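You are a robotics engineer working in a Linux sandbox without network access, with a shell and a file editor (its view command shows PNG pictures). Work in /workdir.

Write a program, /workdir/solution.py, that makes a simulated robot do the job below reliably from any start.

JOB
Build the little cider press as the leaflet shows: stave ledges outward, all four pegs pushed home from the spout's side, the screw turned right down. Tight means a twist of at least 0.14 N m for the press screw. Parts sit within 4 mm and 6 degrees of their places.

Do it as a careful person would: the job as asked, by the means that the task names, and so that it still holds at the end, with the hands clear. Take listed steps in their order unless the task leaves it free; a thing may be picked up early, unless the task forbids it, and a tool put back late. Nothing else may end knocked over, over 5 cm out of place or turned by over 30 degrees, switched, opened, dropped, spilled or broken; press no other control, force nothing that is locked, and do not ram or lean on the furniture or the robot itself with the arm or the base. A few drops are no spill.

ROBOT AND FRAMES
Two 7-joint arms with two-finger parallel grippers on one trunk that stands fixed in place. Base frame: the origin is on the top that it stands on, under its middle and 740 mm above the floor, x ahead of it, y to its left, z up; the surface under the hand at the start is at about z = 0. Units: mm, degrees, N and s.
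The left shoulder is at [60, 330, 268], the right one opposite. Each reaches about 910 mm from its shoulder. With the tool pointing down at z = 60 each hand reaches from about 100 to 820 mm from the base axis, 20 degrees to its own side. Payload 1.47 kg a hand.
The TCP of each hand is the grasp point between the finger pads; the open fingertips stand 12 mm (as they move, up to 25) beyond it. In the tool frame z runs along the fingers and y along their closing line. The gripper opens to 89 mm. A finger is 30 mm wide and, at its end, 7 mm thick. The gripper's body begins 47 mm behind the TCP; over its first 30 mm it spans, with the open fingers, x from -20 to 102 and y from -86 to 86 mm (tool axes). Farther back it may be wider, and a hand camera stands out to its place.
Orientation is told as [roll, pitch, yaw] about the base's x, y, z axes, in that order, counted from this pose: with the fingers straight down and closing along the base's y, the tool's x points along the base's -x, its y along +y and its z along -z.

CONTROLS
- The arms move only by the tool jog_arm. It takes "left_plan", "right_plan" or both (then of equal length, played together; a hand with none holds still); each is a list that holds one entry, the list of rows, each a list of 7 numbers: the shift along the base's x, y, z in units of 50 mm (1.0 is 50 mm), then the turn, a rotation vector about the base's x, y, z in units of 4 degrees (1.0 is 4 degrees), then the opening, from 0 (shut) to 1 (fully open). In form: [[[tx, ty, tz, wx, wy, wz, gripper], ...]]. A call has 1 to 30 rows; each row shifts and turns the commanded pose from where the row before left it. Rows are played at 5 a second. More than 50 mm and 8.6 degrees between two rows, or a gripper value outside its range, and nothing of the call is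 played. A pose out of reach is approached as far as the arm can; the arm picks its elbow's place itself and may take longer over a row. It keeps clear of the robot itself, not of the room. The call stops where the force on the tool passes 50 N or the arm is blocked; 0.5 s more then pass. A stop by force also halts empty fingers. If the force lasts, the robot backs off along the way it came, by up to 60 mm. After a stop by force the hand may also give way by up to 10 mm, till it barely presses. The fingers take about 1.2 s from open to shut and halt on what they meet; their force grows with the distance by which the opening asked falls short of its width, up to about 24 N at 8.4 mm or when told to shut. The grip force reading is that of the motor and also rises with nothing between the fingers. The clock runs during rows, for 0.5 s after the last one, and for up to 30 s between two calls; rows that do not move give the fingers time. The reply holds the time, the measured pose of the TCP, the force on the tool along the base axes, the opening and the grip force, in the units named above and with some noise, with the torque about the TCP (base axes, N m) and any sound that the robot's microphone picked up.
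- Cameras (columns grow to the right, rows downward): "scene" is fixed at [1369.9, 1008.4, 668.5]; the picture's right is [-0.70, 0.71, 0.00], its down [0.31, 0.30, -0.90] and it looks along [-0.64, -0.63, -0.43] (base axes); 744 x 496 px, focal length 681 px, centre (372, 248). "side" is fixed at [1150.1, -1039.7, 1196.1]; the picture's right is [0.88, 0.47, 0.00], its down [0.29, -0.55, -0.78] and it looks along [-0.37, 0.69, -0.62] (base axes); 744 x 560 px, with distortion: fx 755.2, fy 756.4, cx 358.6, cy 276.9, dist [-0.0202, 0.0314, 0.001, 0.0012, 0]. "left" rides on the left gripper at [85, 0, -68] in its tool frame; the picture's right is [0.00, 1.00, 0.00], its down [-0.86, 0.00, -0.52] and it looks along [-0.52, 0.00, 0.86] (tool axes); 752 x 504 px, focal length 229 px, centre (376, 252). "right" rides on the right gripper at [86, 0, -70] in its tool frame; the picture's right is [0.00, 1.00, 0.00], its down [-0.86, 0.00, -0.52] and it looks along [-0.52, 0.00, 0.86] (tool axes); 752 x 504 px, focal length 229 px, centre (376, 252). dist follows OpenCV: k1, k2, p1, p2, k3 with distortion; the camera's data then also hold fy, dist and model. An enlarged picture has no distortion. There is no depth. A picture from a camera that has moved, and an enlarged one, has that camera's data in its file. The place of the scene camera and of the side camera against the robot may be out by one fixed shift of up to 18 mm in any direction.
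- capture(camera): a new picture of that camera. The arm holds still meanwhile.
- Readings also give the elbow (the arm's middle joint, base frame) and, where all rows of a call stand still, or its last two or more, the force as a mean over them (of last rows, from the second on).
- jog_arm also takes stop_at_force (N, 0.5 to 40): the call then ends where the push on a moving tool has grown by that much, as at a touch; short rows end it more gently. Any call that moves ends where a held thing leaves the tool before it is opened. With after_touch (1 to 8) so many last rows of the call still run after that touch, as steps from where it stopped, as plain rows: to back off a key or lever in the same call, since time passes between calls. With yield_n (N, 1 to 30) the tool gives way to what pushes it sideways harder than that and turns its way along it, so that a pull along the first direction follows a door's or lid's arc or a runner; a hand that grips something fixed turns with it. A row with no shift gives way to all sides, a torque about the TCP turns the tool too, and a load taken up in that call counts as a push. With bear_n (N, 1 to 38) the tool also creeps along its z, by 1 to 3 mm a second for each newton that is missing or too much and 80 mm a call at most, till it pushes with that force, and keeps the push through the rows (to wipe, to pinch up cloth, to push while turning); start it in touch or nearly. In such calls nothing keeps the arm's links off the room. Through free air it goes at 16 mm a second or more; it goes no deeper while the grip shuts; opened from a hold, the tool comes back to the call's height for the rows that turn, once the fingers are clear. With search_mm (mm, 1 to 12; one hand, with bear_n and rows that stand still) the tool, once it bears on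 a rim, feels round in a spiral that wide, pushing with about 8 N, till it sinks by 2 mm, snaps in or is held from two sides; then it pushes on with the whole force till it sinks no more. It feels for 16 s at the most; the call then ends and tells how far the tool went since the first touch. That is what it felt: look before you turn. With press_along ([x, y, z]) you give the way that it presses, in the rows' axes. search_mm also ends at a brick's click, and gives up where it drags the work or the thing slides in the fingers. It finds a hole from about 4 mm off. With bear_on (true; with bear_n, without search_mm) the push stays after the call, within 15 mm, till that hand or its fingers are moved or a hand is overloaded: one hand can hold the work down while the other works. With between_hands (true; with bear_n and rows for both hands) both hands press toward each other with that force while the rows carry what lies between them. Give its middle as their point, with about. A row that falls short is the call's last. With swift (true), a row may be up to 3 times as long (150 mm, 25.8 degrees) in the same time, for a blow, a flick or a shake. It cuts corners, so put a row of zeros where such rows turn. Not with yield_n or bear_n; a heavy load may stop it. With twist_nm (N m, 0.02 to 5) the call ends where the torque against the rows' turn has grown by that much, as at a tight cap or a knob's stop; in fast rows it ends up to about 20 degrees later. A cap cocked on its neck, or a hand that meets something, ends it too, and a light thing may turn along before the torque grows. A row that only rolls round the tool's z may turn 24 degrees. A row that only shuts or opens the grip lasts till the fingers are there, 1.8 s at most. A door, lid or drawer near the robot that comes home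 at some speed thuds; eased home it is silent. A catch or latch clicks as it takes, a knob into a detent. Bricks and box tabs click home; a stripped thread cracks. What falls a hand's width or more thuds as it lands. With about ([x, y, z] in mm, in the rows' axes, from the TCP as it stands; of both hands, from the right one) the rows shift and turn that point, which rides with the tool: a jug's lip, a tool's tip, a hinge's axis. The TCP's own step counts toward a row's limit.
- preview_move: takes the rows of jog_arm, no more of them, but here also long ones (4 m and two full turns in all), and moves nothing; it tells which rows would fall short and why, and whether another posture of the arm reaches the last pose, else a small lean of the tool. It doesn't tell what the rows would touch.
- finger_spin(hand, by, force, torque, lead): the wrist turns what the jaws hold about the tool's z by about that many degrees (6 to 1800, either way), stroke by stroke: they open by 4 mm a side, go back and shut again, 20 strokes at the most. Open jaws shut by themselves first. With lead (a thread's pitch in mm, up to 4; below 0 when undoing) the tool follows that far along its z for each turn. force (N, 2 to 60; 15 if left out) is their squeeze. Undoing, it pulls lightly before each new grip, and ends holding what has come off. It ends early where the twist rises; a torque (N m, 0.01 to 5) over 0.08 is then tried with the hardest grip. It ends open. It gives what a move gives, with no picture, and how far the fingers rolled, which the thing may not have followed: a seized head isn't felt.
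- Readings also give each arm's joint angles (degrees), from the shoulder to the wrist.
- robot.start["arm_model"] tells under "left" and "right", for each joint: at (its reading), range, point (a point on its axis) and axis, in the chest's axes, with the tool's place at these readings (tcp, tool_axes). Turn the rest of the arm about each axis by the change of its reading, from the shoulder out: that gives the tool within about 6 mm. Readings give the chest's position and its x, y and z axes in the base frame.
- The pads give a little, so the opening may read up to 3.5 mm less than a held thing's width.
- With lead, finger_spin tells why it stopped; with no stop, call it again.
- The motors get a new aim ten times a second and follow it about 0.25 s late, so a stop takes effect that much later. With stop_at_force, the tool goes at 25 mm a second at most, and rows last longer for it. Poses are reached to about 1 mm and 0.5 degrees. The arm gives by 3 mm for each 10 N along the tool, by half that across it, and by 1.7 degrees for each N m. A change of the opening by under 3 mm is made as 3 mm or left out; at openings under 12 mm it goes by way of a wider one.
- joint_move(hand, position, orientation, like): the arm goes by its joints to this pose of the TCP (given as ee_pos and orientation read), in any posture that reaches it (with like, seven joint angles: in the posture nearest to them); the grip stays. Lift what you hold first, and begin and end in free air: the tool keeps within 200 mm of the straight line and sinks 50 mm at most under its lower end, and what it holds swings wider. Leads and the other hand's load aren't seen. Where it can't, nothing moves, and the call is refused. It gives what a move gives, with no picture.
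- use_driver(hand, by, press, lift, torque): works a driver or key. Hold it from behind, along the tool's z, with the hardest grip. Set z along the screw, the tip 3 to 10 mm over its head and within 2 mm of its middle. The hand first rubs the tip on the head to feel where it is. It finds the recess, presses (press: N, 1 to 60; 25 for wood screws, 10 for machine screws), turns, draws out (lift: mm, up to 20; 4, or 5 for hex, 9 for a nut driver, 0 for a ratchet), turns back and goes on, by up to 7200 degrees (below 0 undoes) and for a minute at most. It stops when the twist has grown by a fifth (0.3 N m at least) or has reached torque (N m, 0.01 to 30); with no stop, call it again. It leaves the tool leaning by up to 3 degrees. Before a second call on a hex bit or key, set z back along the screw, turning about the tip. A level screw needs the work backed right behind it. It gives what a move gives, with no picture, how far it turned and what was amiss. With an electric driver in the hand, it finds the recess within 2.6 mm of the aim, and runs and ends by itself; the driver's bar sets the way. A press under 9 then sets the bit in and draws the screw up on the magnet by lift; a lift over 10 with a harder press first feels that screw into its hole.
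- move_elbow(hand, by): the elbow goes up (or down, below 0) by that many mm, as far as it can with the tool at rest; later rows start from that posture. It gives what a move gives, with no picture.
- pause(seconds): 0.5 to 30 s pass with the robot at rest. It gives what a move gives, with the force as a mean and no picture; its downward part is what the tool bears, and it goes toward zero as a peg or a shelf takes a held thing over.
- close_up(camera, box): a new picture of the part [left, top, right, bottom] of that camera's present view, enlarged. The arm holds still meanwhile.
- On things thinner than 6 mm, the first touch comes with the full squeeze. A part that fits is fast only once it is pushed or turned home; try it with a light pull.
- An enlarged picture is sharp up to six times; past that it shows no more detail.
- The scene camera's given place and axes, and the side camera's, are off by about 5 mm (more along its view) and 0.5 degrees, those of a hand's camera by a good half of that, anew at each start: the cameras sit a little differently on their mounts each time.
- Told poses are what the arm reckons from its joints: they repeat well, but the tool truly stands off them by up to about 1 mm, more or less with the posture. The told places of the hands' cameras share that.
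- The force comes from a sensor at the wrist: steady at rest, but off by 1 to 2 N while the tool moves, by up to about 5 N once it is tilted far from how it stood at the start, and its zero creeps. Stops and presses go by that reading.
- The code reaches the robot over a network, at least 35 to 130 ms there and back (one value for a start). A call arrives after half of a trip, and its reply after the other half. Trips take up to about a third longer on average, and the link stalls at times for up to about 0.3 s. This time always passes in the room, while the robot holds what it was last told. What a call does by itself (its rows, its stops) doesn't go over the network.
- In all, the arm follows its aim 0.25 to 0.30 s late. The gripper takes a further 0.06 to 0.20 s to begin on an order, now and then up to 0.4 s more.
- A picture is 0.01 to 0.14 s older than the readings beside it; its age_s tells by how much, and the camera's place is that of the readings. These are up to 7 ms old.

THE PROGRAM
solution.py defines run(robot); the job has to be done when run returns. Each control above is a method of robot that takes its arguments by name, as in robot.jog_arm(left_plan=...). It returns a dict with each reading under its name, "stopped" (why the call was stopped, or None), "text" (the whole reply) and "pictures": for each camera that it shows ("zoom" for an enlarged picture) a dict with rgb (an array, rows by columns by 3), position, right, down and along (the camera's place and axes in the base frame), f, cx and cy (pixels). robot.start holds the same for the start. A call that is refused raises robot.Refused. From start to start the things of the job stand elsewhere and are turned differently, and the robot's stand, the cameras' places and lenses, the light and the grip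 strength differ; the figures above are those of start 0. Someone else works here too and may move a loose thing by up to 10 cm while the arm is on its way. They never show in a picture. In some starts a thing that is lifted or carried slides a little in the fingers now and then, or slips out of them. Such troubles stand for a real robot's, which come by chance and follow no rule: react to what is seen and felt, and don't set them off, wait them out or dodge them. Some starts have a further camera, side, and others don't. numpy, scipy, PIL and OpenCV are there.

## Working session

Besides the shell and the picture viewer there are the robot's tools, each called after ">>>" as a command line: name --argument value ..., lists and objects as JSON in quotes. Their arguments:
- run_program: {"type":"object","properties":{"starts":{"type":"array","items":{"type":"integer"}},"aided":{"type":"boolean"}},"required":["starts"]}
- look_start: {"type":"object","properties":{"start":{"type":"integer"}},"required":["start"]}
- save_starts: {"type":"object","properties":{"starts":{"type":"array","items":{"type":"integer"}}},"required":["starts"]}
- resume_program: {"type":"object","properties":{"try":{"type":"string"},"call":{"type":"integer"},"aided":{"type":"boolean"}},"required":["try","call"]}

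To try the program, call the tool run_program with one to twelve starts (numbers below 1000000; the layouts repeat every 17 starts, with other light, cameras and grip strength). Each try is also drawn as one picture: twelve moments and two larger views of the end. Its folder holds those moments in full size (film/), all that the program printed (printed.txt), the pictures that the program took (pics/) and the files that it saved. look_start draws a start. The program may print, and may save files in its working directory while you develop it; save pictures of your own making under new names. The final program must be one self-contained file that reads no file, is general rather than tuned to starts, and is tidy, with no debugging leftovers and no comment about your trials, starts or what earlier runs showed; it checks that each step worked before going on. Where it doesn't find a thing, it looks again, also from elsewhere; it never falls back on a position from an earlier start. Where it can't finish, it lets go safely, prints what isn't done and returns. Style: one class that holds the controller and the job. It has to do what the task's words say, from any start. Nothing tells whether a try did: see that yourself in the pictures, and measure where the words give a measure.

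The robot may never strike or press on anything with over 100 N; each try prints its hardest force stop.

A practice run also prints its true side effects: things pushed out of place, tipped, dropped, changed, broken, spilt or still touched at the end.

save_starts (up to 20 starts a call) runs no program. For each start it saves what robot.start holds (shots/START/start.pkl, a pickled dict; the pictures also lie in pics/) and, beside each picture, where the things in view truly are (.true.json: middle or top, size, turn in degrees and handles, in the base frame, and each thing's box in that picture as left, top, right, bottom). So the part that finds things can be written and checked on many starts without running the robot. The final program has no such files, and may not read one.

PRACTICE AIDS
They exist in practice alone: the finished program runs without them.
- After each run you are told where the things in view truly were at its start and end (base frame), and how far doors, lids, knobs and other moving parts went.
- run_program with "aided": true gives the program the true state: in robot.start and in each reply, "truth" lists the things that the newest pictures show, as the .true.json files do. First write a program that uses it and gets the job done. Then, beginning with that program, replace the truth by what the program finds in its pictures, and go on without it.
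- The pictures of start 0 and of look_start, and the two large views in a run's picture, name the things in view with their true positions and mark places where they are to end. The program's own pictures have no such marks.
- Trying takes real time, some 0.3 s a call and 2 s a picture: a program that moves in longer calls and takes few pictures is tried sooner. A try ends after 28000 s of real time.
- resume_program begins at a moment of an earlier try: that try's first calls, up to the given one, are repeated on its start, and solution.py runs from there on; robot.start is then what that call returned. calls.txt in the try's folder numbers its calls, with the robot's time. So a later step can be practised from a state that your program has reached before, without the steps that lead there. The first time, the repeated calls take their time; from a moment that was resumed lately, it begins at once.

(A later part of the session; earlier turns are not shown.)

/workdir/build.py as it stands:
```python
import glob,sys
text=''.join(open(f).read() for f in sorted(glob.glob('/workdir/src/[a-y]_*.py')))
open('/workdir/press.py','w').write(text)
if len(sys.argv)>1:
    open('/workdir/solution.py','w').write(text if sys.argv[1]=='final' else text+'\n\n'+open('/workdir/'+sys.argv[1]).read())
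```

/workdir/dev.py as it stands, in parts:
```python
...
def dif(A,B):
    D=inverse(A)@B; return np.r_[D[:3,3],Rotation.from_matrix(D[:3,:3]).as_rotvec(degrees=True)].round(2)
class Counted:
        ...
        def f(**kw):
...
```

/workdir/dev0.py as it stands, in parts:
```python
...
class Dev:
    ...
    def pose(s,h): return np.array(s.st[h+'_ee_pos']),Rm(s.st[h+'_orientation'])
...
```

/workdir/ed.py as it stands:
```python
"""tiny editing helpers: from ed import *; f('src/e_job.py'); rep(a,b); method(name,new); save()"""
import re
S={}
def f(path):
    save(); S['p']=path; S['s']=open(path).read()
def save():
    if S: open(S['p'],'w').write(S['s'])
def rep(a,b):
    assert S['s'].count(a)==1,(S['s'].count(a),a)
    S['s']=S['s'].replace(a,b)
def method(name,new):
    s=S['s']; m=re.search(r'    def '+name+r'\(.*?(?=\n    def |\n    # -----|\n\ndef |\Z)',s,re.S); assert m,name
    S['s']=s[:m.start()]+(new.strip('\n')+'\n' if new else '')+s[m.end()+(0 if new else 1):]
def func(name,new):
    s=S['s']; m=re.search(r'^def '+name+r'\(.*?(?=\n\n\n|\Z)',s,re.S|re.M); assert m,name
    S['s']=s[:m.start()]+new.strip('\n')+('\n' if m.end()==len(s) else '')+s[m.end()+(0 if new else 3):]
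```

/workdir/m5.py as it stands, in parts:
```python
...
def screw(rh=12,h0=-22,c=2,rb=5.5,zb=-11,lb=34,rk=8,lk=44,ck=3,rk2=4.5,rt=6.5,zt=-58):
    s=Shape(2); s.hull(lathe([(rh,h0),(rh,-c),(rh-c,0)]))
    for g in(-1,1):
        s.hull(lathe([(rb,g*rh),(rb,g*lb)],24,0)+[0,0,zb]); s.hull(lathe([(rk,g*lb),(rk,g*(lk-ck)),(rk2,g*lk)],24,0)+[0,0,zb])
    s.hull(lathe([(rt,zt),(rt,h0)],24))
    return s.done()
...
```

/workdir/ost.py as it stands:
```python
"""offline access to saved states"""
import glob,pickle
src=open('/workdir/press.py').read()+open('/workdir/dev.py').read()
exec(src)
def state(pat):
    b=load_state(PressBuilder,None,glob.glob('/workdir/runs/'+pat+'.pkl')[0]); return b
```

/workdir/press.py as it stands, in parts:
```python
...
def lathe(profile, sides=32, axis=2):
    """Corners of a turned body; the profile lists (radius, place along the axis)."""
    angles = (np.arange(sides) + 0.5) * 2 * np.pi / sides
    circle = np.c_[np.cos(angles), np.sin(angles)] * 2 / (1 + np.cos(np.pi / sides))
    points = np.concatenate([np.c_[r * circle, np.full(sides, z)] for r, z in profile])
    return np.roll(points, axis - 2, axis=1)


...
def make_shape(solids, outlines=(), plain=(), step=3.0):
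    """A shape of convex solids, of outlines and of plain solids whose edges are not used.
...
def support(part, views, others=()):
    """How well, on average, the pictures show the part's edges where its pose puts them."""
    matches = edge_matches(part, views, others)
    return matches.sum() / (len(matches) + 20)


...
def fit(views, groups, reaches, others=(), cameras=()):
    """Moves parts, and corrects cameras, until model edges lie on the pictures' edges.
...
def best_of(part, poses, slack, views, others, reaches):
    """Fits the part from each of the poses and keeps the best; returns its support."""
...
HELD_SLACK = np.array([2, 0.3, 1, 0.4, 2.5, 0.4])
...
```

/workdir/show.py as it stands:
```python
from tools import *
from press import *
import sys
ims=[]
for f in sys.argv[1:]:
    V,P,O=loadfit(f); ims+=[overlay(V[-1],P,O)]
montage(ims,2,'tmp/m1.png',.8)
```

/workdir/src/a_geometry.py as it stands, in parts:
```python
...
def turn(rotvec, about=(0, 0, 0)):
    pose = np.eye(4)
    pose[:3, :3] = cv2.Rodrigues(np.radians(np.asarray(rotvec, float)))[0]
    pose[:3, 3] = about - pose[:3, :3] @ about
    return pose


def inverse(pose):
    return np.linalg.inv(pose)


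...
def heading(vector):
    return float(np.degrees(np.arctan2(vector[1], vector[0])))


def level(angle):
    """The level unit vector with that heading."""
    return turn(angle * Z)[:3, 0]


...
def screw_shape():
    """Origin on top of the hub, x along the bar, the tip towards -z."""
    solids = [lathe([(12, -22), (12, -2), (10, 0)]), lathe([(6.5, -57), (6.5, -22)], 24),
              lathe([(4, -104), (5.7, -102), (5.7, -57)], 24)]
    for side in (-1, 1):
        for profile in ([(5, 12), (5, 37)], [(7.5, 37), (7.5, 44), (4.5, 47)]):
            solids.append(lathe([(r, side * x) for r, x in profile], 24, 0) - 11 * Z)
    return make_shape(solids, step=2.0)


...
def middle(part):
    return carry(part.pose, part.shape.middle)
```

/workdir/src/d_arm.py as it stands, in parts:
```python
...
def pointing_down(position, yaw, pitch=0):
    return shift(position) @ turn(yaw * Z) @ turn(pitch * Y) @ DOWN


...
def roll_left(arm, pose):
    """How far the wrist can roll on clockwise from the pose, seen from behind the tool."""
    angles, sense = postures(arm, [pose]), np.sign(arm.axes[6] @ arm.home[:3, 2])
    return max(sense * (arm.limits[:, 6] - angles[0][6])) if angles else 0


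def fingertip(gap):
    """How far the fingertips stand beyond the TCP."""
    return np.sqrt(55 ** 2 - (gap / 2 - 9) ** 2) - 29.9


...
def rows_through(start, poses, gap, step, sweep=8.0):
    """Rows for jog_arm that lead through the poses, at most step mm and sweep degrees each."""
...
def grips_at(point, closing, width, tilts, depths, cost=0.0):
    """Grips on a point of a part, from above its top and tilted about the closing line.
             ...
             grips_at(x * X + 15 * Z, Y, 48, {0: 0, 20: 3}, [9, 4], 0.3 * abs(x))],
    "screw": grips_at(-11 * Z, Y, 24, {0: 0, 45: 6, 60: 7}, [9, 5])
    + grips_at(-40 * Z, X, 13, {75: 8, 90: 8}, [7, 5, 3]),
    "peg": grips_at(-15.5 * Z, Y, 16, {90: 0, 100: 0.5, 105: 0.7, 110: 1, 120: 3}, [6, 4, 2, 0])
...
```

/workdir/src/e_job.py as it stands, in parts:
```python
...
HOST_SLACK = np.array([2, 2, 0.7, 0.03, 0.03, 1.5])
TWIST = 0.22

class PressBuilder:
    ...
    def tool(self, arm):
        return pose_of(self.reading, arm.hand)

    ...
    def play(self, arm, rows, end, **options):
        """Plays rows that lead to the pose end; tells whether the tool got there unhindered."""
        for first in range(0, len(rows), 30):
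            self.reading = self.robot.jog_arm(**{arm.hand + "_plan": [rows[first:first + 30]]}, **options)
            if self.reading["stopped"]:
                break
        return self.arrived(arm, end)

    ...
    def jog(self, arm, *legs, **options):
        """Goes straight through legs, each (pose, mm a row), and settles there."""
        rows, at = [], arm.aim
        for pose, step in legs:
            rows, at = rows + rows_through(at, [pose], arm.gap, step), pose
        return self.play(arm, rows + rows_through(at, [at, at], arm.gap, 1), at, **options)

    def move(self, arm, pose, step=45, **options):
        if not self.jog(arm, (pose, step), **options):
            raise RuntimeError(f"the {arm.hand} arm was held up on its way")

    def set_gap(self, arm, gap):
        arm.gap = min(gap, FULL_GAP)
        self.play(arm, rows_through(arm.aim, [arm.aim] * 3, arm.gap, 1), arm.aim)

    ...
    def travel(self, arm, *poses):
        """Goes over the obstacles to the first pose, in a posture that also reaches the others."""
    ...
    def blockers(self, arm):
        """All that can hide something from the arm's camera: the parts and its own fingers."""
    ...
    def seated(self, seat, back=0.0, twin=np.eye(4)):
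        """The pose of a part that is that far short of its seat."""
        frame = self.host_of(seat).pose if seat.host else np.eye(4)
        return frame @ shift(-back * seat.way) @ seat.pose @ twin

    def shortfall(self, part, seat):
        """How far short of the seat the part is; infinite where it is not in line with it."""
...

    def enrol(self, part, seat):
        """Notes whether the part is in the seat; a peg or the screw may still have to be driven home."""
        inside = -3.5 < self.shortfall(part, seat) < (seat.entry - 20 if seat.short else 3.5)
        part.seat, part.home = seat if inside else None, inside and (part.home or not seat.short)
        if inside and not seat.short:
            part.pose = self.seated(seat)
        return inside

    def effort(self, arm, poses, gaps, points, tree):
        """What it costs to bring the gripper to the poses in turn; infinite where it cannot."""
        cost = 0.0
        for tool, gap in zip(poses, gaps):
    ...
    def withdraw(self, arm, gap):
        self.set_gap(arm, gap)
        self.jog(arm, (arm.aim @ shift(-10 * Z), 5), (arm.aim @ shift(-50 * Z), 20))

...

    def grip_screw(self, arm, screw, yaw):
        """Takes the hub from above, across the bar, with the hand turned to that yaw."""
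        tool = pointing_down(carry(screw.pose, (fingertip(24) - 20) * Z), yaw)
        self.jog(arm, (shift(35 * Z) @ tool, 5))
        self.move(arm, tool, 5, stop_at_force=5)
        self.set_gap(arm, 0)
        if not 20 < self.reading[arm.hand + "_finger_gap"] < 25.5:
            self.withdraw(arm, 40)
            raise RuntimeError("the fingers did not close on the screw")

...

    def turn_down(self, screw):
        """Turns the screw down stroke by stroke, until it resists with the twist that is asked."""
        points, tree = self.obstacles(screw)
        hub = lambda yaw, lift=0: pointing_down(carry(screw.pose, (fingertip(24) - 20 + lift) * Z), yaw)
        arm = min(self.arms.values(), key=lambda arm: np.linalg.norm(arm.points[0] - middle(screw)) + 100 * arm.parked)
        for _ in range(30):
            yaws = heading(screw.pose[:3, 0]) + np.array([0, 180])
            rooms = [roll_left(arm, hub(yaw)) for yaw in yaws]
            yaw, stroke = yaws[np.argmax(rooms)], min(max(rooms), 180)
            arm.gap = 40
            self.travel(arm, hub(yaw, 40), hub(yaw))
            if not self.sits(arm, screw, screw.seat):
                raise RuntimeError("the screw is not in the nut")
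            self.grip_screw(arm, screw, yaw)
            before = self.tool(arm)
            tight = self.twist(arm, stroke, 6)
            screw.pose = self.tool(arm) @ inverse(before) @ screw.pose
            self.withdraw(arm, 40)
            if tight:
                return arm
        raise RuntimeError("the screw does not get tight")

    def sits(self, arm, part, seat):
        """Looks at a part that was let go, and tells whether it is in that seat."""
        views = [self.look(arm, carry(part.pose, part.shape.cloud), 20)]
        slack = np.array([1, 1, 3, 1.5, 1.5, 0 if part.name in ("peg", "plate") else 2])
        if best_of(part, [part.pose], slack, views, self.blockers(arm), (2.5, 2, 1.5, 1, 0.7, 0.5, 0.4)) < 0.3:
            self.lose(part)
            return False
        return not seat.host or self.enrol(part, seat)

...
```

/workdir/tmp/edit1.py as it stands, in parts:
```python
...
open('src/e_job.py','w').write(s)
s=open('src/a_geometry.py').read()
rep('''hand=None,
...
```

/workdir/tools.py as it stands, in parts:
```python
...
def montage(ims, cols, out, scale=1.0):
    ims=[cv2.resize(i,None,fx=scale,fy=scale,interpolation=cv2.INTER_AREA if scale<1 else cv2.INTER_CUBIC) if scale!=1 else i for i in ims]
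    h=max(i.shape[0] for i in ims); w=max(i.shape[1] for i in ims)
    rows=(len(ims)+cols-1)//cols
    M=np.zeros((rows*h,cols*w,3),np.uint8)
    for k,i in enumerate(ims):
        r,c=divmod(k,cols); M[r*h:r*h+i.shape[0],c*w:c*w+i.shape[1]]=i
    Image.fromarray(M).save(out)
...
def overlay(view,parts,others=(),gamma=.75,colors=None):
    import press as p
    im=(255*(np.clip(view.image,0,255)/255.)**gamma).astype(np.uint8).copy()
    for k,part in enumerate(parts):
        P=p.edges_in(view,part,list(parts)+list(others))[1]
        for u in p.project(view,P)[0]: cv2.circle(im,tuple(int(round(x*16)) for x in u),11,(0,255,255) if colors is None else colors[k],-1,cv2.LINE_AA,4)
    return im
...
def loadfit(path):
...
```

```bash
cd /workdir && ./lg 022 580 646 190 | grep -v joint | awk '/sits True|sits False|row|EXC/ || (/g 24.0/)' | cut -c1-230 | head -60; ./p show.py '022*/fit0644*' '022*/fit0634*' '022*/fit0541*' '022*/fit0535*' 2>&1 | tail -1; ls runs/022*/ | grep fit05[34] | tr '\n' ' '
```

```text
# sits True off [ 0.97 0.36 11.23 -1.18 0.86 0.01]
587 l 1034.6 [472.4,189.9,293.4] [0.0,0.1,-79.2] F [0.17,-0.68,-0.1] T [0.11,-0.02,0.04] g 24.0 
588 l 1041.2 [472.6,188.9,291.6] [-0.2,0.1,100.7] F [0.4,-1.6,2.8] T [0.11,0.03,0.06] g 24.0 
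589 l 1042.2 [472.6,188.9,291.6] [-0.2,0.1,100.7] F [0.57,-1.45,2.83] T [0.11,0.03,0.06] g 24.0 
# sits True off [ 0.29 0.31 9.26 -0.09 -1.29 179.96]
597 l 1057.3 [472.9,189.3,290.8] [-0.1,0.0,-79.4] F [0.13,-0.25,-0.38] T [0.02,-0.03,0.04] g 24.0 
598 l 1063.9 [472.3,189.4,289.5] [-0.3,0.1,100.3] F [0.6,0.5,2.7] T [0.14,0.04,0.08] g 24.0 
599 l 1064.9 [472.6,189.5,289.5] [-0.2,0.1,100.3] F [0.37,0.14,3.04] T [0.14,0.05,0.06] g 24.0 
# sits True off [ 1.73 0.45 8.71 -1.4 1.18 -0.4 ]
607 l 1079.7 [471.5,190.6,290.5] [-0.1,0.0,-79.9] F [0.63,-0.45,-0.24] T [0.09,0.05,0.04] g 24.0 
608 l 1086.5 [472.6,189.3,289.0] [-0.1,0.1,100.3] F [1.0,-2.7,2.7] T [-0.02,-0.02,0.07] g 24.0 
609 l 1087.5 [471.9,189.5,289.2] [-0.2,0.2,100.1] F [0.88,-3.19,3.3] T [0.16,0.03,0.06] g 24.0 
# sits True off [ 1.95 -0.09 8.01 0.22 -3.39 179.77]
617 l 1102.8 [472.7,191.2,289.6] [-0.1,0.0,-79.9] F [0.33,-0.79,-0.35] T [0.1,0.06,0.05] g 24.0 
618 l 1109.4 [473.1,189.6,288.2] [0.0,0.3,100.1] F [0.1,-3.0,3.1] T [0.09,0.1,0.07] g 24.0 
619 l 1110.4 [473.1,189.6,288.2] [0.0,0.4,100.1] F [0.13,-3.05,3.08] T [0.06,0.07,0.06] g 24.0 
# sits True off [ 1.58 0.6 5.64 -3.11 0.87 -0.22]
627 l 1125.9 [471.5,190.3,287.5] [0.1,-0.1,-79.7] F [0.41,-0.62,-0.24] T [0.14,0.01,0.03] g 24.0 
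628 l 1132.5 [471.4,189.8,286.2] [-0.3,0.1,100.1] F [1.2,-2.7,2.4] T [0.11,0.04,0.05] g 24.0 
629 l 1133.5 [472.3,189.6,286.0] [-0.1,0.2,100.1] F [0.97,-2.85,3.18] T [0.13,0.14,0.06] g 24.0 
# sits True off [ 1.34 -0.22 4.23 0.11 -4.87 179.81]
637 l 1149.4 [473.1,190.4,286.2] [-0.1,0.1,-80.0] F [-0.18,-0.63,-0.26] T [0.11,0.01,0.05] g 24.0 
# sits False off [ 1.03 0.06 2.79 -3.97 0.04 0.82]
# EXC the screw is not in the nut
IndexError: list index out of range
fit0532_held.pkl fit0536_held.pkl fit0541_sits.pkl fit0544_sits.pkl 
```

```bash
cd /workdir && ./lg 022 524 541 150 | grep -v "^#" | head -20; ./p build.py; ./p show.py '022*/fit0644*' '022*/fit0532*' '022*/fit0541*' '022*/fit0536*' 2>&1 | tail -1
```

```text
524 l 903.4 [421.0,-51.9,164.3] [-0.3,0.3,-92.5] F [-0.47,-0.36,-2.27] T [0.06,-0.07,0.03] g 24.0 
525 l 906.4 [420.8,-52.3,359.5] [-0.3,0.3,-92.5] F [-0.52,-0.29,-2.03] T [0.08,0.01,0.03] g 24.0 
526 joint l 910.9 [471.6,188.9,366.7] [0.2,0.0,100.8] F [-0.1,-0.8,-2.6] T [0.11,0.0,0.04] g 24.0 
527 l 912.2 [471.7,188.7,366.7] [0.2,0.0,100.8] F [-0.06,-0.79,-2.5] T [0.11,0.04,0.03] g 24.0 
530 l 913.8 [472.6,190.7,367.0] [0.3,3.9,100.7] F [-0.25,-0.92,-2.84] T [0.12,0.02,0.04] g 24.0 
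531 l 915.6 [472.7,190.6,349.7] [0.3,3.9,100.7] F [-0.17,-0.52,-2.76] T [0.05,0.0,0.04] g 24.0 
533 l 917.2 [472.7,190.6,347.3] [0.3,3.9,100.7] F [-0.4,-0.6,-2.64] T [0.07,-0.06,0.04] g 24.0 
534 l 918.9 [472.9,190.4,345.2] [0.3,3.8,100.7] F [-0.2,-0.9,-2.8] T [0.14,-0.01,0.04] g 24.0 ["row 5: F
535 l 920.3 [473.6,189.8,349.9] [0.3,3.9,100.7] F [-0.15,-0.89,-2.42] T [0.11,0.01,0.03] g 24.0 
537 l 922.0 [472.2,192.6,346.7] [0.3,3.9,100.7] F [-0.69,-0.54,-2.2] T [0.1,-0.06,0.04] g 24.0 
538 l 927.1 [472.7,191.3,297.1] [0.0,4.2,100.7] F [-0.2,-1.4,-2.1] T [0.17,-0.1,0.03] g 24.0 ["row 23: F
539 l 928.7 [472.7,191.3,297.0] [0.0,4.2,100.7] F [-0.48,-1.18,-0.54] T [0.17,-0.03,0.05] g 33.1 
540 l 930.7 [472.4,195.5,346.9] [0.0,4.2,100.7] F [-0.55,-0.34,-0.31] T [0.04,-0.06,0.04] g 33.1 
```

View /workdir/tmp/m1.png

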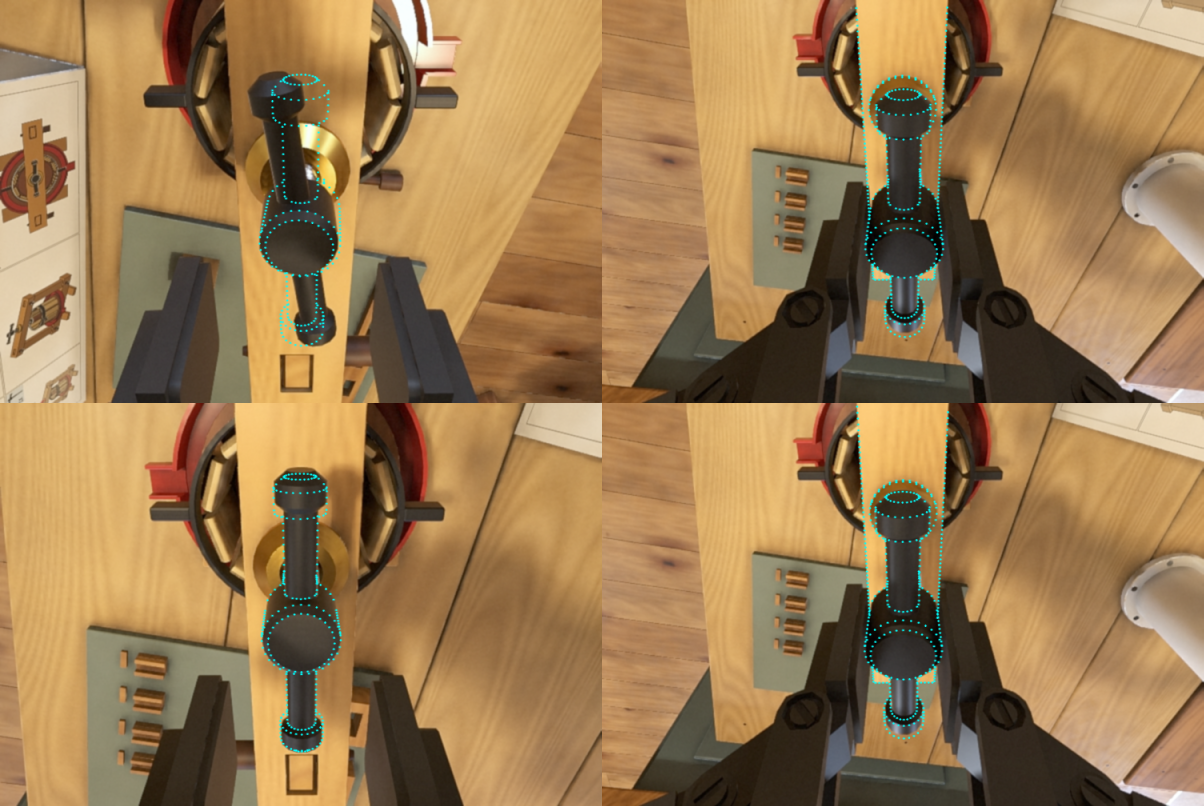

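```bash
cd /workdir && ./lg 022 637 641 260 | grep -v "^#"; ls runs/022*/ | grep inspect | tr '\n' ' '; cat > tmp/t2.py <<'EOF'
from tools import *
from press import *
import glob
V,P,O=loadfit('022*/fit0520_*')
ims=[overlay(v,P,O,.5) for v in V]
montage(ims,2,'tmp/m1.png',.9)
EOF
./p tmp/t2.py
```

```text
637 l 1149.4 [473.1,190.4,286.2] [-0.1,0.1,-80.0] F [-0.18,-0.63,-0.26] T [0.11,0.01,0.05] g 24.0 
638 l 1156.4 [472.5,189.7,284.8] [-0.1,0.2,100.4] F [1.6,-2.3,2.4] T [0.04,0.07,0.13] g 23.6 
639 l 1157.4 [473.4,189.9,284.7] [0.0,0.2,100.3] F [0.61,-2.09,3.26] T [0.06,0.15,0.12] g 23.6 
640 l 1159.5 [473.2,189.8,284.7] [0.0,0.2,100.3] F [0.38,-0.83,-0.31] T [0.11,0.11,0.03] g 40.0 
641 l 1161.3 [473.0,190.4,332.7] [0.0,0.2,100.3] F [-0.17,-0.2,0.04] T [0.03,-0.01,0.03] g 40.0 
fit0439_inspect.pkl fit0462_inspect.pkl fit0491_inspect.pkl fit0520_inspect.pkl fit0649_inspect.pkl fit0660_inspect.pkl fit0671_inspect.pkl fit0682_inspect.pkl fit0693_inspect.pkl fit0704_inspect.pkl fit0715_inspect.pkl fit0726_inspect.pkl fit0737_inspect.pkl fit0747_inspect.pkl fit0758_inspect.pkl 
```

View /workdir/tmp/m1.png

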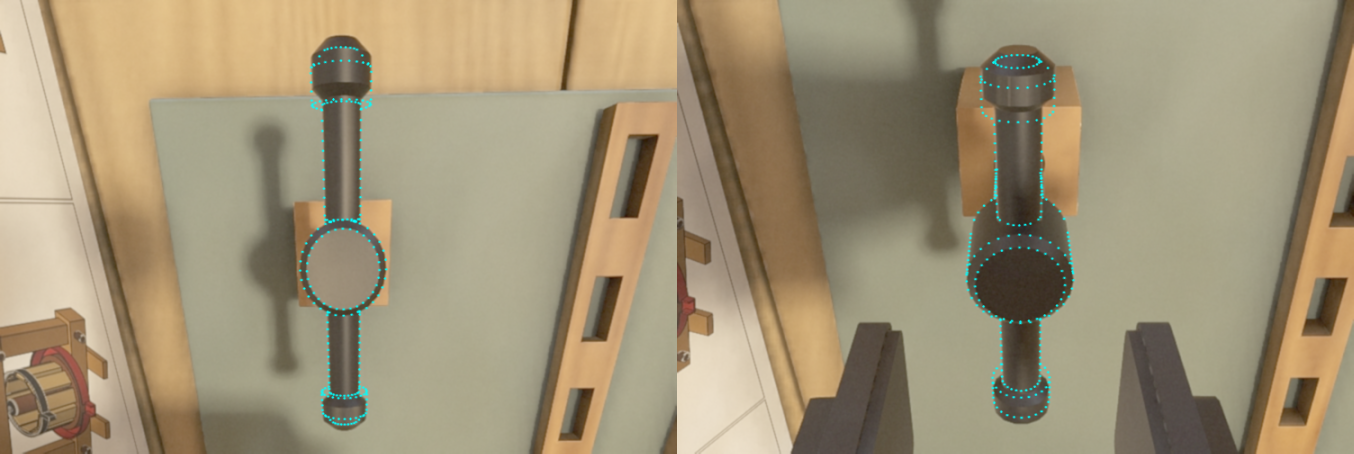

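```bash
cd /workdir && cat > tmp/t2.py <<'EOF'
from tools import *
from press import *
F=[loadfit('022*/fit%04d_*'%n) for n in (520,541,554,649,532)]
def shape(q):
    solids = [lathe([(12, -q['hub']), (12, -q['ch']), (12-q['ch'], 0)]), lathe([(6.5, -57), (6.5, -q['hub'])], 24), lathe([(4, -104), (5.7, -102), (5.7, -57)], 24)]
    for side in (-1, 1):
        for profile in ([(q['r'], 12), (q['r'], q['k0'])], [(q['r'],q['k0']),(q['R'], q['k1']), (q['R'], q['k2']), (q['re'], q['k3'])]):
            solids.append(lathe([(r, side * x) for r, x in profile], 24, 0) - q['bz'] * Z)
    return make_shape(solids, step=2.0)
def score(q,show=False):
    sh=shape(q); out=[]
    for V,P,O in F:
        p=P[0]; r=SimpleNamespace(**{**vars(p),'shape':sh})
        fit(V,[([r],[2,2,2,2,2,3] if not p.hand else HELD_SLACK)],(1.5,1,.7,.5,.4),O+P[1:]); out.append(support(r,V,O+P[1:]))
        if show: p.pose=r.pose; p.shape=sh; print(Rotation.from_matrix(r.pose[:3,:3]).as_euler('ZYX',degrees=True).round(1),r.pose[:3,3].round(1),round(out[-1],2))
    return np.mean(out)
q=dict(hub=22,ch=2,r=5,R=7.5,k0=38,k1=41,k2=46,k3=50,re=4,bz=11); best=score(q,True)
for step in (1,.5,.5):
    for k in q:
        for d in (step,-step):
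            while True:
                t={**q,k:q[k]+d}; s=score(t)
                if s>best+.001: q,best=t,s
                else: break
    print(q,best); score(q,True)
montage([overlay(V[-1],P[:1],O,.5) for V,P,O in F[:4]],2,'tmp/m1.png',.8)
EOF
time ./p tmp/t2.py | tail -14
```

```text
[108.9   0.3  -1.1] [472.2 189.8 277.8] 0.78
[ 180.     1.5 -180. ] [-0.1  0.1  5. ] 0.74
{'hub': 22.5, 'ch': 2, 'r': 5, 'R': 7.5, 'k0': 37.5, 'k1': 40, 'k2': 46, 'k3': 49, 're': 4, 'bz': 11} 0.7749558986942805
[-92.5  -0.   -0.5] [420.8 -51.5 114.7] 0.8
[100.7   0.   -0.6] [472.4 189.6 292.4] 0.77
[-79.5  -0.   -0.9] [472.7 188.7 290.7] 0.75
[109.    0.3  -0.3] [472.3 189.8 277.8] 0.78
[ 180.     0.6 -180. ] [0.  0.1 5.1] 0.77
{'hub': 22.0, 'ch': 2, 'r': 5, 'R': 7.5, 'k0': 37.5, 'k1': 40, 'k2': 46, 'k3': 49, 're': 4, 'bz': 11} 0.7764798846860457
[-92.5   0.   -0.5] [420.8 -51.5 114.7] 0.8
[100.7   0.   -0.6] [472.4 189.6 292.4] 0.77
[-79.4   0.   -0.9] [472.7 188.7 290.8] 0.75
[109.    0.3  -0. ] [472.4 189.8 277.8] 0.79
[180.    0.5 180. ] [0.1 0.1 5.1] 0.78
real	0m17.869s
user	0m26.161s
sys	0m0.060s
```

```bash
cd /workdir && cat > tmp/edit2.py <<'EOF'
from ed import *
f('src/a_geometry.py')
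rep("([(5, 12), (5, 37)], [(7.5, 37), (7.5, 44), (4.5, 47)])","([(5, 12), (5, 37.5)], [(5, 37.5), (7.5, 40), (7.5, 46), (4, 49)])")
f('src/d_arm.py')
rep('''    "screw": grips_at(-11 * Z, Y, 24, {0: 0, 45: 6, 60: 7}, [9, 5])
''','''    "screw": [grip for angle in (75, 105) for grip in grips_at(-11 * Z, level(angle), 24, {0: 0}, [9, 5])]
    + grips_at(-11 * Z, Y, 24, {0: 3, 45: 6, 60: 7}, [9, 5])
''')
f('src/e_job.py')
method('enrol','''
    def enrol(self, part, seat):
        """Notes whether the part is in the seat; a peg or the screw may still have to be driven home."""
        short = self.shortfall(part, seat)
        inside = -3.5 < short < (seat.entry - 20 if seat.short else 3.5)
        part.seat, part.home = seat if inside else None, inside and (part.home or not seat.short)
        if inside:
            spin = heading((inverse(self.seated(seat)) @ part.pose)[:3, 0]) if part.name == "screw" else 0
            part.pose = self.seated(seat, short if seat.short else 0, turn(spin * Z))
        return inside
''')
method('grip_screw','')
method('twist','')
method('turn_down','''
    def turn_down(self, screw):
        """Turns the screw down, half a turn at a time, until it resists with the twist that is asked."""
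        arm = min(self.arms.values(), key=lambda arm: np.linalg.norm(arm.points[0] - middle(screw)) + 100 * arm.parked)
        hub = lambda spin, lift=0: screw.pose @ pointing_down((fingertip(24) - 20 + lift) * Z, spin)
        for _ in range(24):
            spin = max((0, 180), key=lambda spin: roll_left(arm, hub(spin)))
            arm.gap = 40
            self.travel(arm, hub(spin, 40), hub(spin))
            if not self.sits(arm, screw, screw.seat):
                raise RuntimeError("the screw is not in the nut")
            self.move(arm, hub(spin, 35))
            self.move(arm, hub(spin), 5, stop_at_force=5)
            self.set_gap(arm, 0)
            before, gripped = self.tool(arm), 20 < self.reading[arm.hand + "_finger_gap"] < 25.5
            if gripped:
                stroke = min(roll_left(arm, hub(spin)), 180)
                self.play(arm, rows_through(before, [before @ turn(stroke / 30 * Z)], 0, 1) * 30, before,
                          bear_n=3, twist_nm=TWIST)
                screw.pose = self.tool(arm) @ inverse(before) @ screw.pose
            tight = gripped and self.reading["stopped"]
            self.withdraw(arm, 40)
            if tight:
                return arm
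        raise RuntimeError("the screw does not get tight")
''')
rep('''        if best_of(part, [part.pose], slack, views, self.blockers(arm), (2.5,''','''        poses = [part.pose @ turn(lag * Z) for lag in ((0, 8, 16, 24) if part.name == "screw" else (0,))]
        if best_of(part, poses, slack, views, self.blockers(arm), (2.5,''')
save()
EOF
./p tmp/edit2.py; ./p build.py dev.py; grep state runs/022*/log.txt | head -12 | tr '\n' ' '; echo '{"state":"/workdir/runs/022_start68/state514.pkl"}' > cfg.json
```

```text
#state 434 ['peg'] #state 457 ['peg'] #state 478 ['peg'] #state 486 ['peg'] #state 507 ['peg'] #state 515 ['peg'] #state 541 ['peg'] #state 644 ['peg'] #state 655 ['peg'] #state 666 ['peg'] #state 677 ['peg'] #state 688 ['peg'] 
```

```bash
cd /workdir && echo '{"state":"/workdir/runs/022_start68/state515.pkl"}' > cfg.json
```

```text
(no output)
```

>>> resume_program --try "022_start68" --call 515

```text
start 68: the program ran to its end; ended at 1138 s after 112 calls; force stops 0; side effects: none; picture: runs/023_start68/film.png
truly, at the start (base frame, mm): press bed middle [485.0, 190.0, 36.0], turned 101.0 degrees; basket stave middle [603.0, -235.0, 58.0], turned -2.0 degrees; basket stave middle [606.0, -185.0, 58.0], turned -2.0 degrees; basket stave middle [608.0, -135.0, 58.0], turned -2.0 degrees; basket stave middle [610.0, -85.0, 58.0], turned -2.0 degrees; basket stave middle [612.0, -35.0, 58.0], turned -2.0 degrees; basket stave middle [532.0, -232.0, 58.0], turned -2.0 degrees; basket stave middle [534.0, -182.0, 58.0], turned -2.0 degrees; basket stave middle [536.0, -132.0, 58.0], turned -2.0 degrees; basket stave middle [538.0, -82.0, 58.0], turned -2.0 degrees; basket stave middle [540.0, -32.0, 58.0], turned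 -2.0 degrees; iron hoop middle [426.0, -182.0, 18.0], turned 88.0 degrees; pressing plate middle [447.0, 497.0, 62.0], turned -97.0 degrees; oak upright middle [292.0, 432.0, 101.0], turned 50.0 degrees; oak upright middle [327.0, 529.0, 101.0], turned 159.0 degrees; dark peg middle [666.0, 362.0, 6.0], turned -127.0 degrees
truly, at the end (base frame, mm): press bed middle [485.0, 190.0, 36.0], turned 101.0 degrees; basket stave middle [423.0, 195.0, 102.0], turned 173.0 degrees; basket stave middle [452.0, 142.0, 102.0], turned -115.0 degrees; basket stave middle [429.0, 164.0, 102.0], turned -151.0 degrees; basket stave middle [519.0, 213.0, 102.0], turned 29.0 degrees; basket stave middle [525.0, 182.0, 102.0], turned -7.0 degrees; basket stave middle [512.0, 153.0, 102.0], turned -43.0 degrees; basket stave middle [483.0, 138.0, 102.0], turned -79.0 degrees; basket stave middle [464.0, 239.0, 102.0], turned 101.0 degrees; basket stave middle [496.0, 235.0, 102.0], turned 65.0 degrees; basket stave middle [437.0, 224.0, 102.0], turned 137.0 degrees; iron hoop middle [475.0, 189.0, 142.0], turned 100.0 degrees; pressing plate middle [474.0, 188.0, 120.0], turned -67.0 degrees; oak upright middle [452.0, 304.0, 123.0], turned 101.0 degrees; oak upright middle [496.0, 72.0, 123.0], turned 101.0 degrees; dark peg middle [459.0, 305.0, 210.0], turned 95.0 degrees
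placed 20 real 173
```

```bash
cd /workdir && ./lg 023 515 545 130 | grep "^#\|row"; ./lg 023 545 700 250 | grep -v joint | awk '/sits True|sits False|row|EXC/' | tail -8;  ./lg 023 612 700 330 | grep -v joint | tail -14
```

```text
# fit inspect screw [ 0.02 0.19 0.33 0.26 -0.5 0.38] s0.75
# put screw left cost 0.0 [19]
# fit held screw [-0.49 -0.16 -0.52 0.45 0.06 0.34] s0.75 beam [ 0.02 -1.01 0.3 0. -0. 0.05] s0.74
# fit held screw [ 0.02 -0.06 0.04 0.2 -0. -0.01] s0.76 beam [ 0.01 -0.03 -0.03 0. -0. 0.02] s0.75
533 l 919.4 [473.4,188.9,297.9] [0.4,0.2,-94.5] F [-0.1,-1.1,-2.6] T [0.12,-0.02,0.04] g 23.2 ["row 24: F
# fit sits screw [ 0.28 0.95 -0.39 -0.18 0.07 -0.26] s0.74
# sits True off [ 0. 0. 15.41 -0. 0. -0.24]
#state 536 ['peg']
# fit sits screw [ 0. -0. 0.31 -0. 0. -0.05] s0.75
# sits True off [ 0. 0. 15.71 0. 0. -0.29]
# sits True off [ 0. 0. 9.93 0. 0. -0.28]
# sits True off [ 0. -0. 8.16 0. -0. 179.57]
# sits True off [ 0. 0. 6.64 0. 0. -0.02]
# sits True off [ 0. 0. 5.31 0. -0. 179.84]
# sits True off [ 0. -0. 3.84 0. 0. 0.06]
# sits True off [ 0. 0. 2.31 0. 0. 179.91]
624 l 1134.5 [473.3,188.8,283.4] [0.0,-0.1,106.0] F [0.1,-0.4,0.6] T [0.14,0.05,-0.19] g 24.0 ['row 30: the torque grew by the amount asked; the commanded pose is now the measured one']
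# sits True off [0. 0. 1.01 0. 0. 7.37]
617 l 1116.4 [472.9,189.0,333.3] [-0.1,0.2,100.9] F [-0.21,-0.56,-0.05] T [0.13,0.03,0.03] g 40.4 
619 l 1122.0 [473.2,189.0,324.2] [0.3,-0.3,-79.3] F [0.28,-0.42,-0.46] T [0.08,0.07,0.04] g 40.4 
# fit sits screw [ 0.01 -0.52 0.17 -0.16 0.31 -0.15] s0.63
# sits True off [ 0. 0. 2.31 0. 0. 179.91]
621 l 1123.5 [472.8,188.2,319.2] [0.1,0.1,-79.3] F [0.28,-0.48,-0.45] T [0.04,0.09,0.03] g 40.4 
622 l 1125.9 [472.9,187.9,283.3] [0.1,0.1,-79.3] F [0.05,-0.46,-0.59] T [0.05,0.02,0.04] g 40.4 
623 l 1127.7 [473.1,188.2,284.7] [0.1,0.1,-79.3] F [0.36,-0.26,-0.35] T [0.01,0.04,0.04] g 24.0 
624 l 1134.5 [473.3,188.8,283.4] [0.0,-0.1,106.0] F [0.1,-0.4,0.6] T [0.14,0.05,-0.19] g 24.0 ['row 30: the torque grew by the amount asked; the commanded pose is now the measured one']
625 l 1136.1 [473.3,188.8,283.4] [0.0,0.0,106.5] F [0.22,-0.63,-0.05] T [0.11,0.07,0.04] g 40.4 
626 l 1138.3 [473.1,188.8,332.6] [-0.1,0.0,106.5] F [0.05,-0.33,-0.11] T [0.06,0.02,0.03] g 40.4 
# fit sits screw [0.35 0.87 0. 0.17 0.28 2.16] s0.73
# sits True off [0. 0. 1.01 0. 0. 7.37]
#state 627 ['peg']
#state 627 end
```

View /workdir/runs/023_start68/film.png

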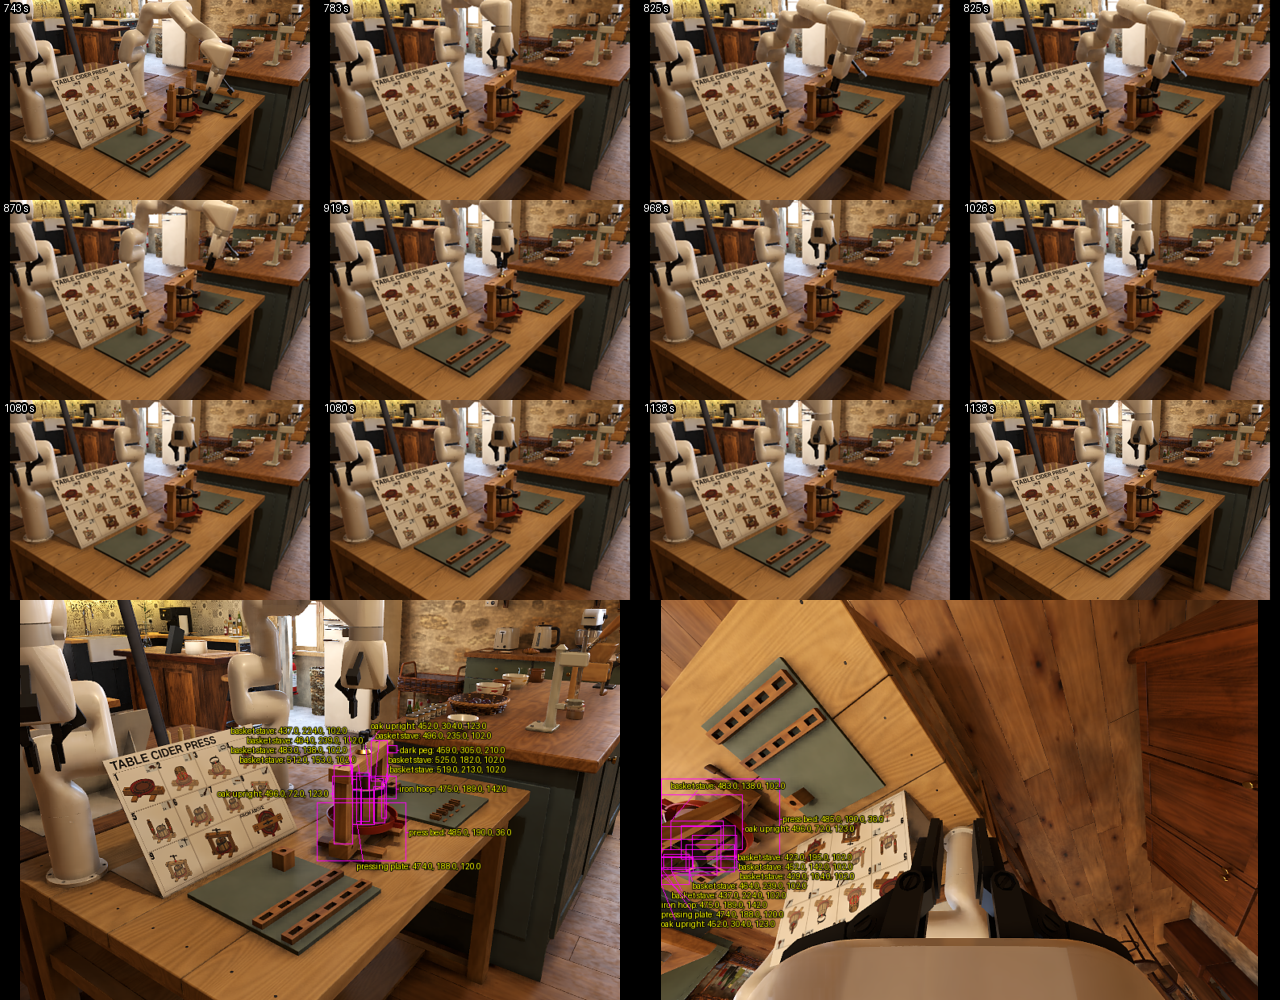

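```bash
cd /workdir && cat > devx.py <<'EOF'
class Dev(Dev):
    def work(s):
        screw=[p for p in s.parts if p.name=='screw'][0]; arm=s.arms['left']
        hub = lambda spin, lift=0: screw.pose @ pointing_down((fingertip(24) - 20 + lift) * Z, spin)
        def see(tag):
            s.sits(arm,screw,screw.seat); print(tag,dif(s.seated(screw.seat),screw.pose))
        def series(steps,tag):
            s.move(arm,hub(0,35)); s.move(arm,hub(0),5); s.set_gap(arm,0); out=[]; y0=s.reading['left_orientation'][2]
            for a in steps:
                s.play(arm,[[0,0,0,0,0,-a/4,0]],turn(-a*Z,arm.aim[:3,3])@arm.aim)
                r=s.reading; out.append(f"{y0-r['left_orientation'][2]:.1f}:{r['left_ft_torque'][2]:.2f}"+('' if abs(r['left_finger_gap']-24)<.5 else f"g{r['left_finger_gap']}")+(' HEARD' if 'heard' in r['text'] else ''))
                if abs(r['left_ft_torque'][2])>tag: break
            print(*out); s.withdraw(arm,40); see(tag)
        see('0')
        series([1]*8,9)
        series([2]*25,.33)
        series([-1]*6,9)
        series([2]*30,.9)
        return False
EOF
echo '{"state":"/workdir/runs/023_start68/state627.pkl"}' > cfg.json; ./p build.py dev.py
```

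```text
(no output)
```

>>> resume_program --try "023_start68" --call 627

```text
start 68: the program ran to its end; ended at 1221 s after 82 calls; force stops 0; side effects: none; picture: runs/024_start68/film.png
truly, at the start (base frame, mm): press bed middle [485.0, 190.0, 36.0], turned 101.0 degrees; basket stave middle [603.0, -235.0, 58.0], turned -2.0 degrees; basket stave middle [606.0, -185.0, 58.0], turned -2.0 degrees; basket stave middle [608.0, -135.0, 58.0], turned -2.0 degrees; basket stave middle [610.0, -85.0, 58.0], turned -2.0 degrees; basket stave middle [612.0, -35.0, 58.0], turned -2.0 degrees; basket stave middle [532.0, -232.0, 58.0], turned -2.0 degrees; basket stave middle [534.0, -182.0, 58.0], turned -2.0 degrees; basket stave middle [536.0, -132.0, 58.0], turned -2.0 degrees; basket stave middle [538.0, -82.0, 58.0], turned -2.0 degrees; basket stave middle [540.0, -32.0, 58.0], turned -2.0 degrees; iron hoop middle [426.0, -182.0, 18.0], turned 88.0 degrees; pressing plate middle [447.0, 497.0, 62.0], turned -97.0 degrees; oak upright middle [292.0, 432.0, 101.0], turned 50.0 degrees; oak upright middle [327.0, 529.0, 101.0], turned 159.0 degrees; dark peg middle [666.0, 362.0, 6.0], turned -127.0 degrees
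truly, at the end (base frame, mm): press bed middle [485.0, 190.0, 36.0], turned 101.0 degrees; basket stave middle [423.0, 195.0, 102.0], turned 173.0 degrees; basket stave middle [452.0, 142.0, 102.0], turned -115.0 degrees; basket stave middle [429.0, 164.0, 102.0], turned -151.0 degrees; basket stave middle [519.0, 213.0, 102.0], turned 29.0 degrees; basket stave middle [525.0, 182.0, 102.0], turned -7.0 degrees; basket stave middle [512.0, 153.0, 102.0], turned -43.0 degrees; basket stave middle [483.0, 138.0, 102.0], turned -79.0 degrees; basket stave middle [464.0, 239.0, 102.0], turned 101.0 degrees; basket stave middle [496.0, 235.0, 102.0], turned 65.0 degrees; basket stave middle [436.0, 224.0, 102.0], turned 137.0 degrees; iron hoop middle [475.0, 189.0, 142.0], turned 100.0 degrees; pressing plate middle [474.0, 188.0, 120.0], turned -67.0 degrees; oak upright middle [452.0, 305.0, 123.0], turned 100.0 degrees; oak upright middle [496.0, 72.0, 123.0], turned 100.0 degrees; dark peg middle [460.0, 305.0, 210.0], turned 95.0 degrees
0 [ 0.    0.    0.93 -0.    0.    8.39]
0.6:0.24 1.8:0.24 2.7:0.27 3.6:0.26 4.6:0.26 5.6:0.23 6.8:0.22 7.8:0.17
9 [ 0.    0.    0.68 -0.    0.    6.27]
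1.5:0.24 3.6:0.23 5.4:0.21 7.7:0.17 9.4:0.15 11.7:0.12 13.6:0.21g23.2 15.5:0.27g23.2 17.4:0.28g23.2 19.3:0.27g23.2 21.4:0.28g23.2 23.2:0.31g23.2 25.3:0.41g23.2
0.33 [ 0.    0.    0.86 -0.    0.   20.91]
-0.6:-0.18 -1.7:-0.20 -2.6:-0.21 -3.5:-0.21 -4.5:-0.21 -5.4:-0.22
9 [ 0.    0.    0.77 -0.    0.   45.22]
1.7:0.12 3.6:0.14 5.4:0.14 7.6:0.18 9.5:0.15 11.5:0.11 13.5:0.12g23.2 15.5:0.20g23.2 17.4:0.21g23.2 19.5:0.23g23.2 21.2:0.24g23.2 23.6:0.26g23.2 25.2:0.26g23.2 27.6:0.27g23.2 29.2:0.27g23.2 31.3:0.28g23.2 33.2:0.38g23.2 34.9:0.45g23.2 37.0:0.48 39.0:0.35 41.3:0.33 43.3:0.30 45.4:0.29 47.4:0.24 49.4:0.23 51.4:0.21 53.6:0.19 55.5:0.14 57.6:0.12 59.4:0.15g23.2
0.9 [ 0.    0.    0.93  0.    0.   70.01]
placed 20 real 73
```

```bash
cd /workdir && ./p build.py; ls runs/024*/ | grep fit | tr '\n' ' '; cat > tmp/t2.py <<'EOF'
from tools import *
from press import *
ims=[]
for f in sorted(glob.glob('runs/024*/fit*')):
    V,P,O=loadfit(f[5:]); ims.append(overlay(V[0],P,O,.6)); print(heading(V[0].tools['left'][:3,0]),heading(P[0].pose[:3,0]))
montage(ims,3,'tmp/m1.png',.55)
EOF
./p tmp/t2.py
```

```text
fit0628_sits.pkl fit0642_sits.pkl fit0661_sits.pkl fit0673_sits.pkl fit0709_sits.pkl -73.78530795624738 109.19952825235892
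-78.64074494666643 107.0807821719341
-98.73774539391619 121.71688633021436
-52.25668764665146 146.02771674944248
-93.95830011581012 170.8165220046515
```

View /workdir/tmp/m1.png

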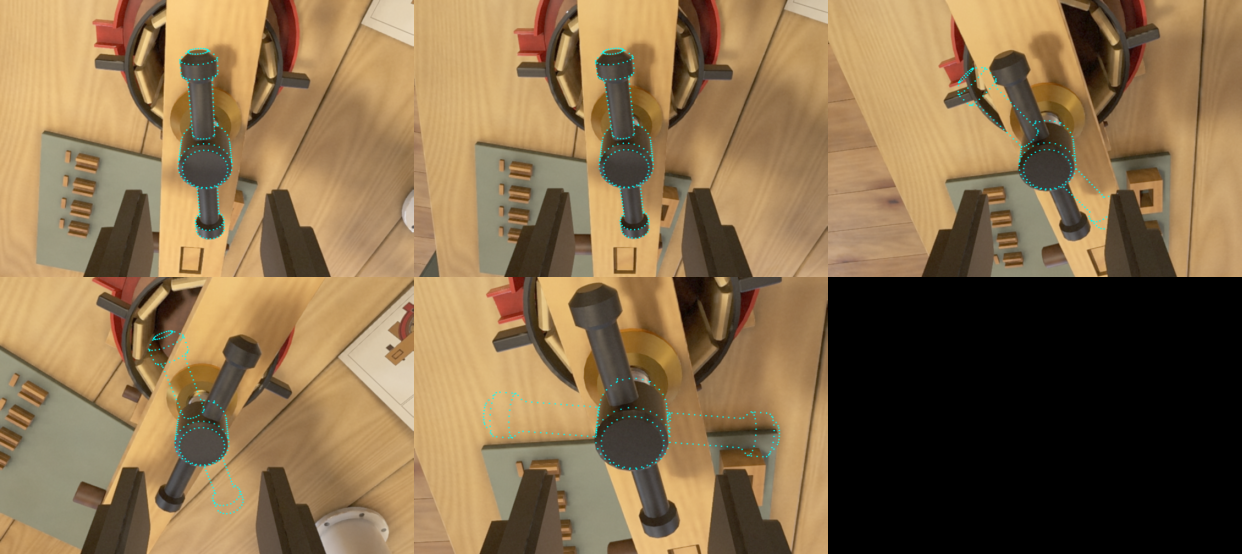

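```bash
cd /workdir && cat > tmp/t2.py <<'EOF'
from tools import *
from press import *
import time
for f in sorted(glob.glob('runs/024*/fit*')):
    V,P,O=loadfit(f[5:]); p=P[0]; t=time.time()
    s=best_of(p,[p.pose@turn(a*Z) for a in range(0,180,10)],np.array([1,1,3,1.5,1.5,5]),V,O,(2.5, 2, 1.5, 1, 0.7, 0.5, 0.4))
    print(round(heading(p.pose[:3,0])%180,1),p.pose[:3,3].round(1),round(s,2),round(time.time()-t,1))
EOF
./p tmp/t2.py
```

```text
109.2 [472.7 189.1 277.5] 0.75 0.7
107.1 [472.8 189.1 277.3] 0.75 0.7
100.1 [473.4 189.3 277.5] 0.77 0.6
104.8 [472.9 189.  277.6] 0.75 0.6
100.0 [473.3 189.3 277.7] 0.77 0.7
```

```bash
cd /workdir && rm devx.py
cat > tmp/edit2.py <<'EOF'
from ed import *
f('src/e_job.py')
rep("TWIST = 0.22","TIGHT_TWIST = 0.26")
method('turn_down','''
    def grip_screw(self, arm, screw):
        """Takes the flats of the hub from above, with the wrist wound back; returns the idle torque."""
        hub = lambda spin, lift=0: screw.pose @ pointing_down((fingertip(24) - 20 + lift) * Z, spin)
        spin = max((-15, 165), key=lambda spin: roll_left(arm, hub(spin)))
        arm.gap = 40
        self.travel(arm, hub(spin, 40), hub(spin))
        if not self.sits(arm, screw, screw.seat):
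            raise RuntimeError("the screw is not in the nut")
        self.move(arm, hub(spin, 35))
        self.move(arm, hub(spin), 5, stop_at_force=5)
        idle = self.reading[arm.hand + "_ft_torque"][2]
        self.set_gap(arm, 0)
        if not 19 < self.reading[arm.hand + "_finger_gap"] < 25.5:
            self.withdraw(arm, 40)
            raise RuntimeError("the fingers did not close on the screw")
        return idle

    def turn_down(self, screw):
        """Turns the screw down by half turns until it bears, then by small steps until it is tight."""
        arm = min(self.arms.values(), key=lambda arm: np.linalg.norm(arm.points[0] - middle(screw)) + 100 * arm.parked)
        bears = False
        for _ in range(24):
            idle, start, twist = self.grip_screw(arm, screw), self.tool(arm), 0
            for _ in range(20 * bears):
                self.jog(arm, (arm.aim @ turn(2 * Z), 1))
                twist = self.reading[arm.hand + "_ft_torque"][2] - idle
                if twist > TIGHT_TWIST:
                    break
            if not bears:
                row = rows_through(start, [start @ turn(min(roll_left(arm, start), 180) / 30 * Z)], 0, 1)
                self.play(arm, 30 * row, start, bear_n=3, twist_nm=0.12)
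            bears = bool(self.reading["stopped"]) or twist > 0.12
            screw.pose = self.tool(arm) @ inverse(start) @ screw.pose
            self.withdraw(arm, 40)
            if twist > TIGHT_TWIST:
                return arm
        raise RuntimeError("the screw does not get tight")
''')
rep("((0, 8, 16, 24) if","((0, -8, 8, 16) if")
save()
EOF
./p tmp/edit2.py; ./p build.py dev.py; echo '{"state":"/workdir/runs/023_start68/state536.pkl"}' > cfg.json
```

```text
(no output)
```

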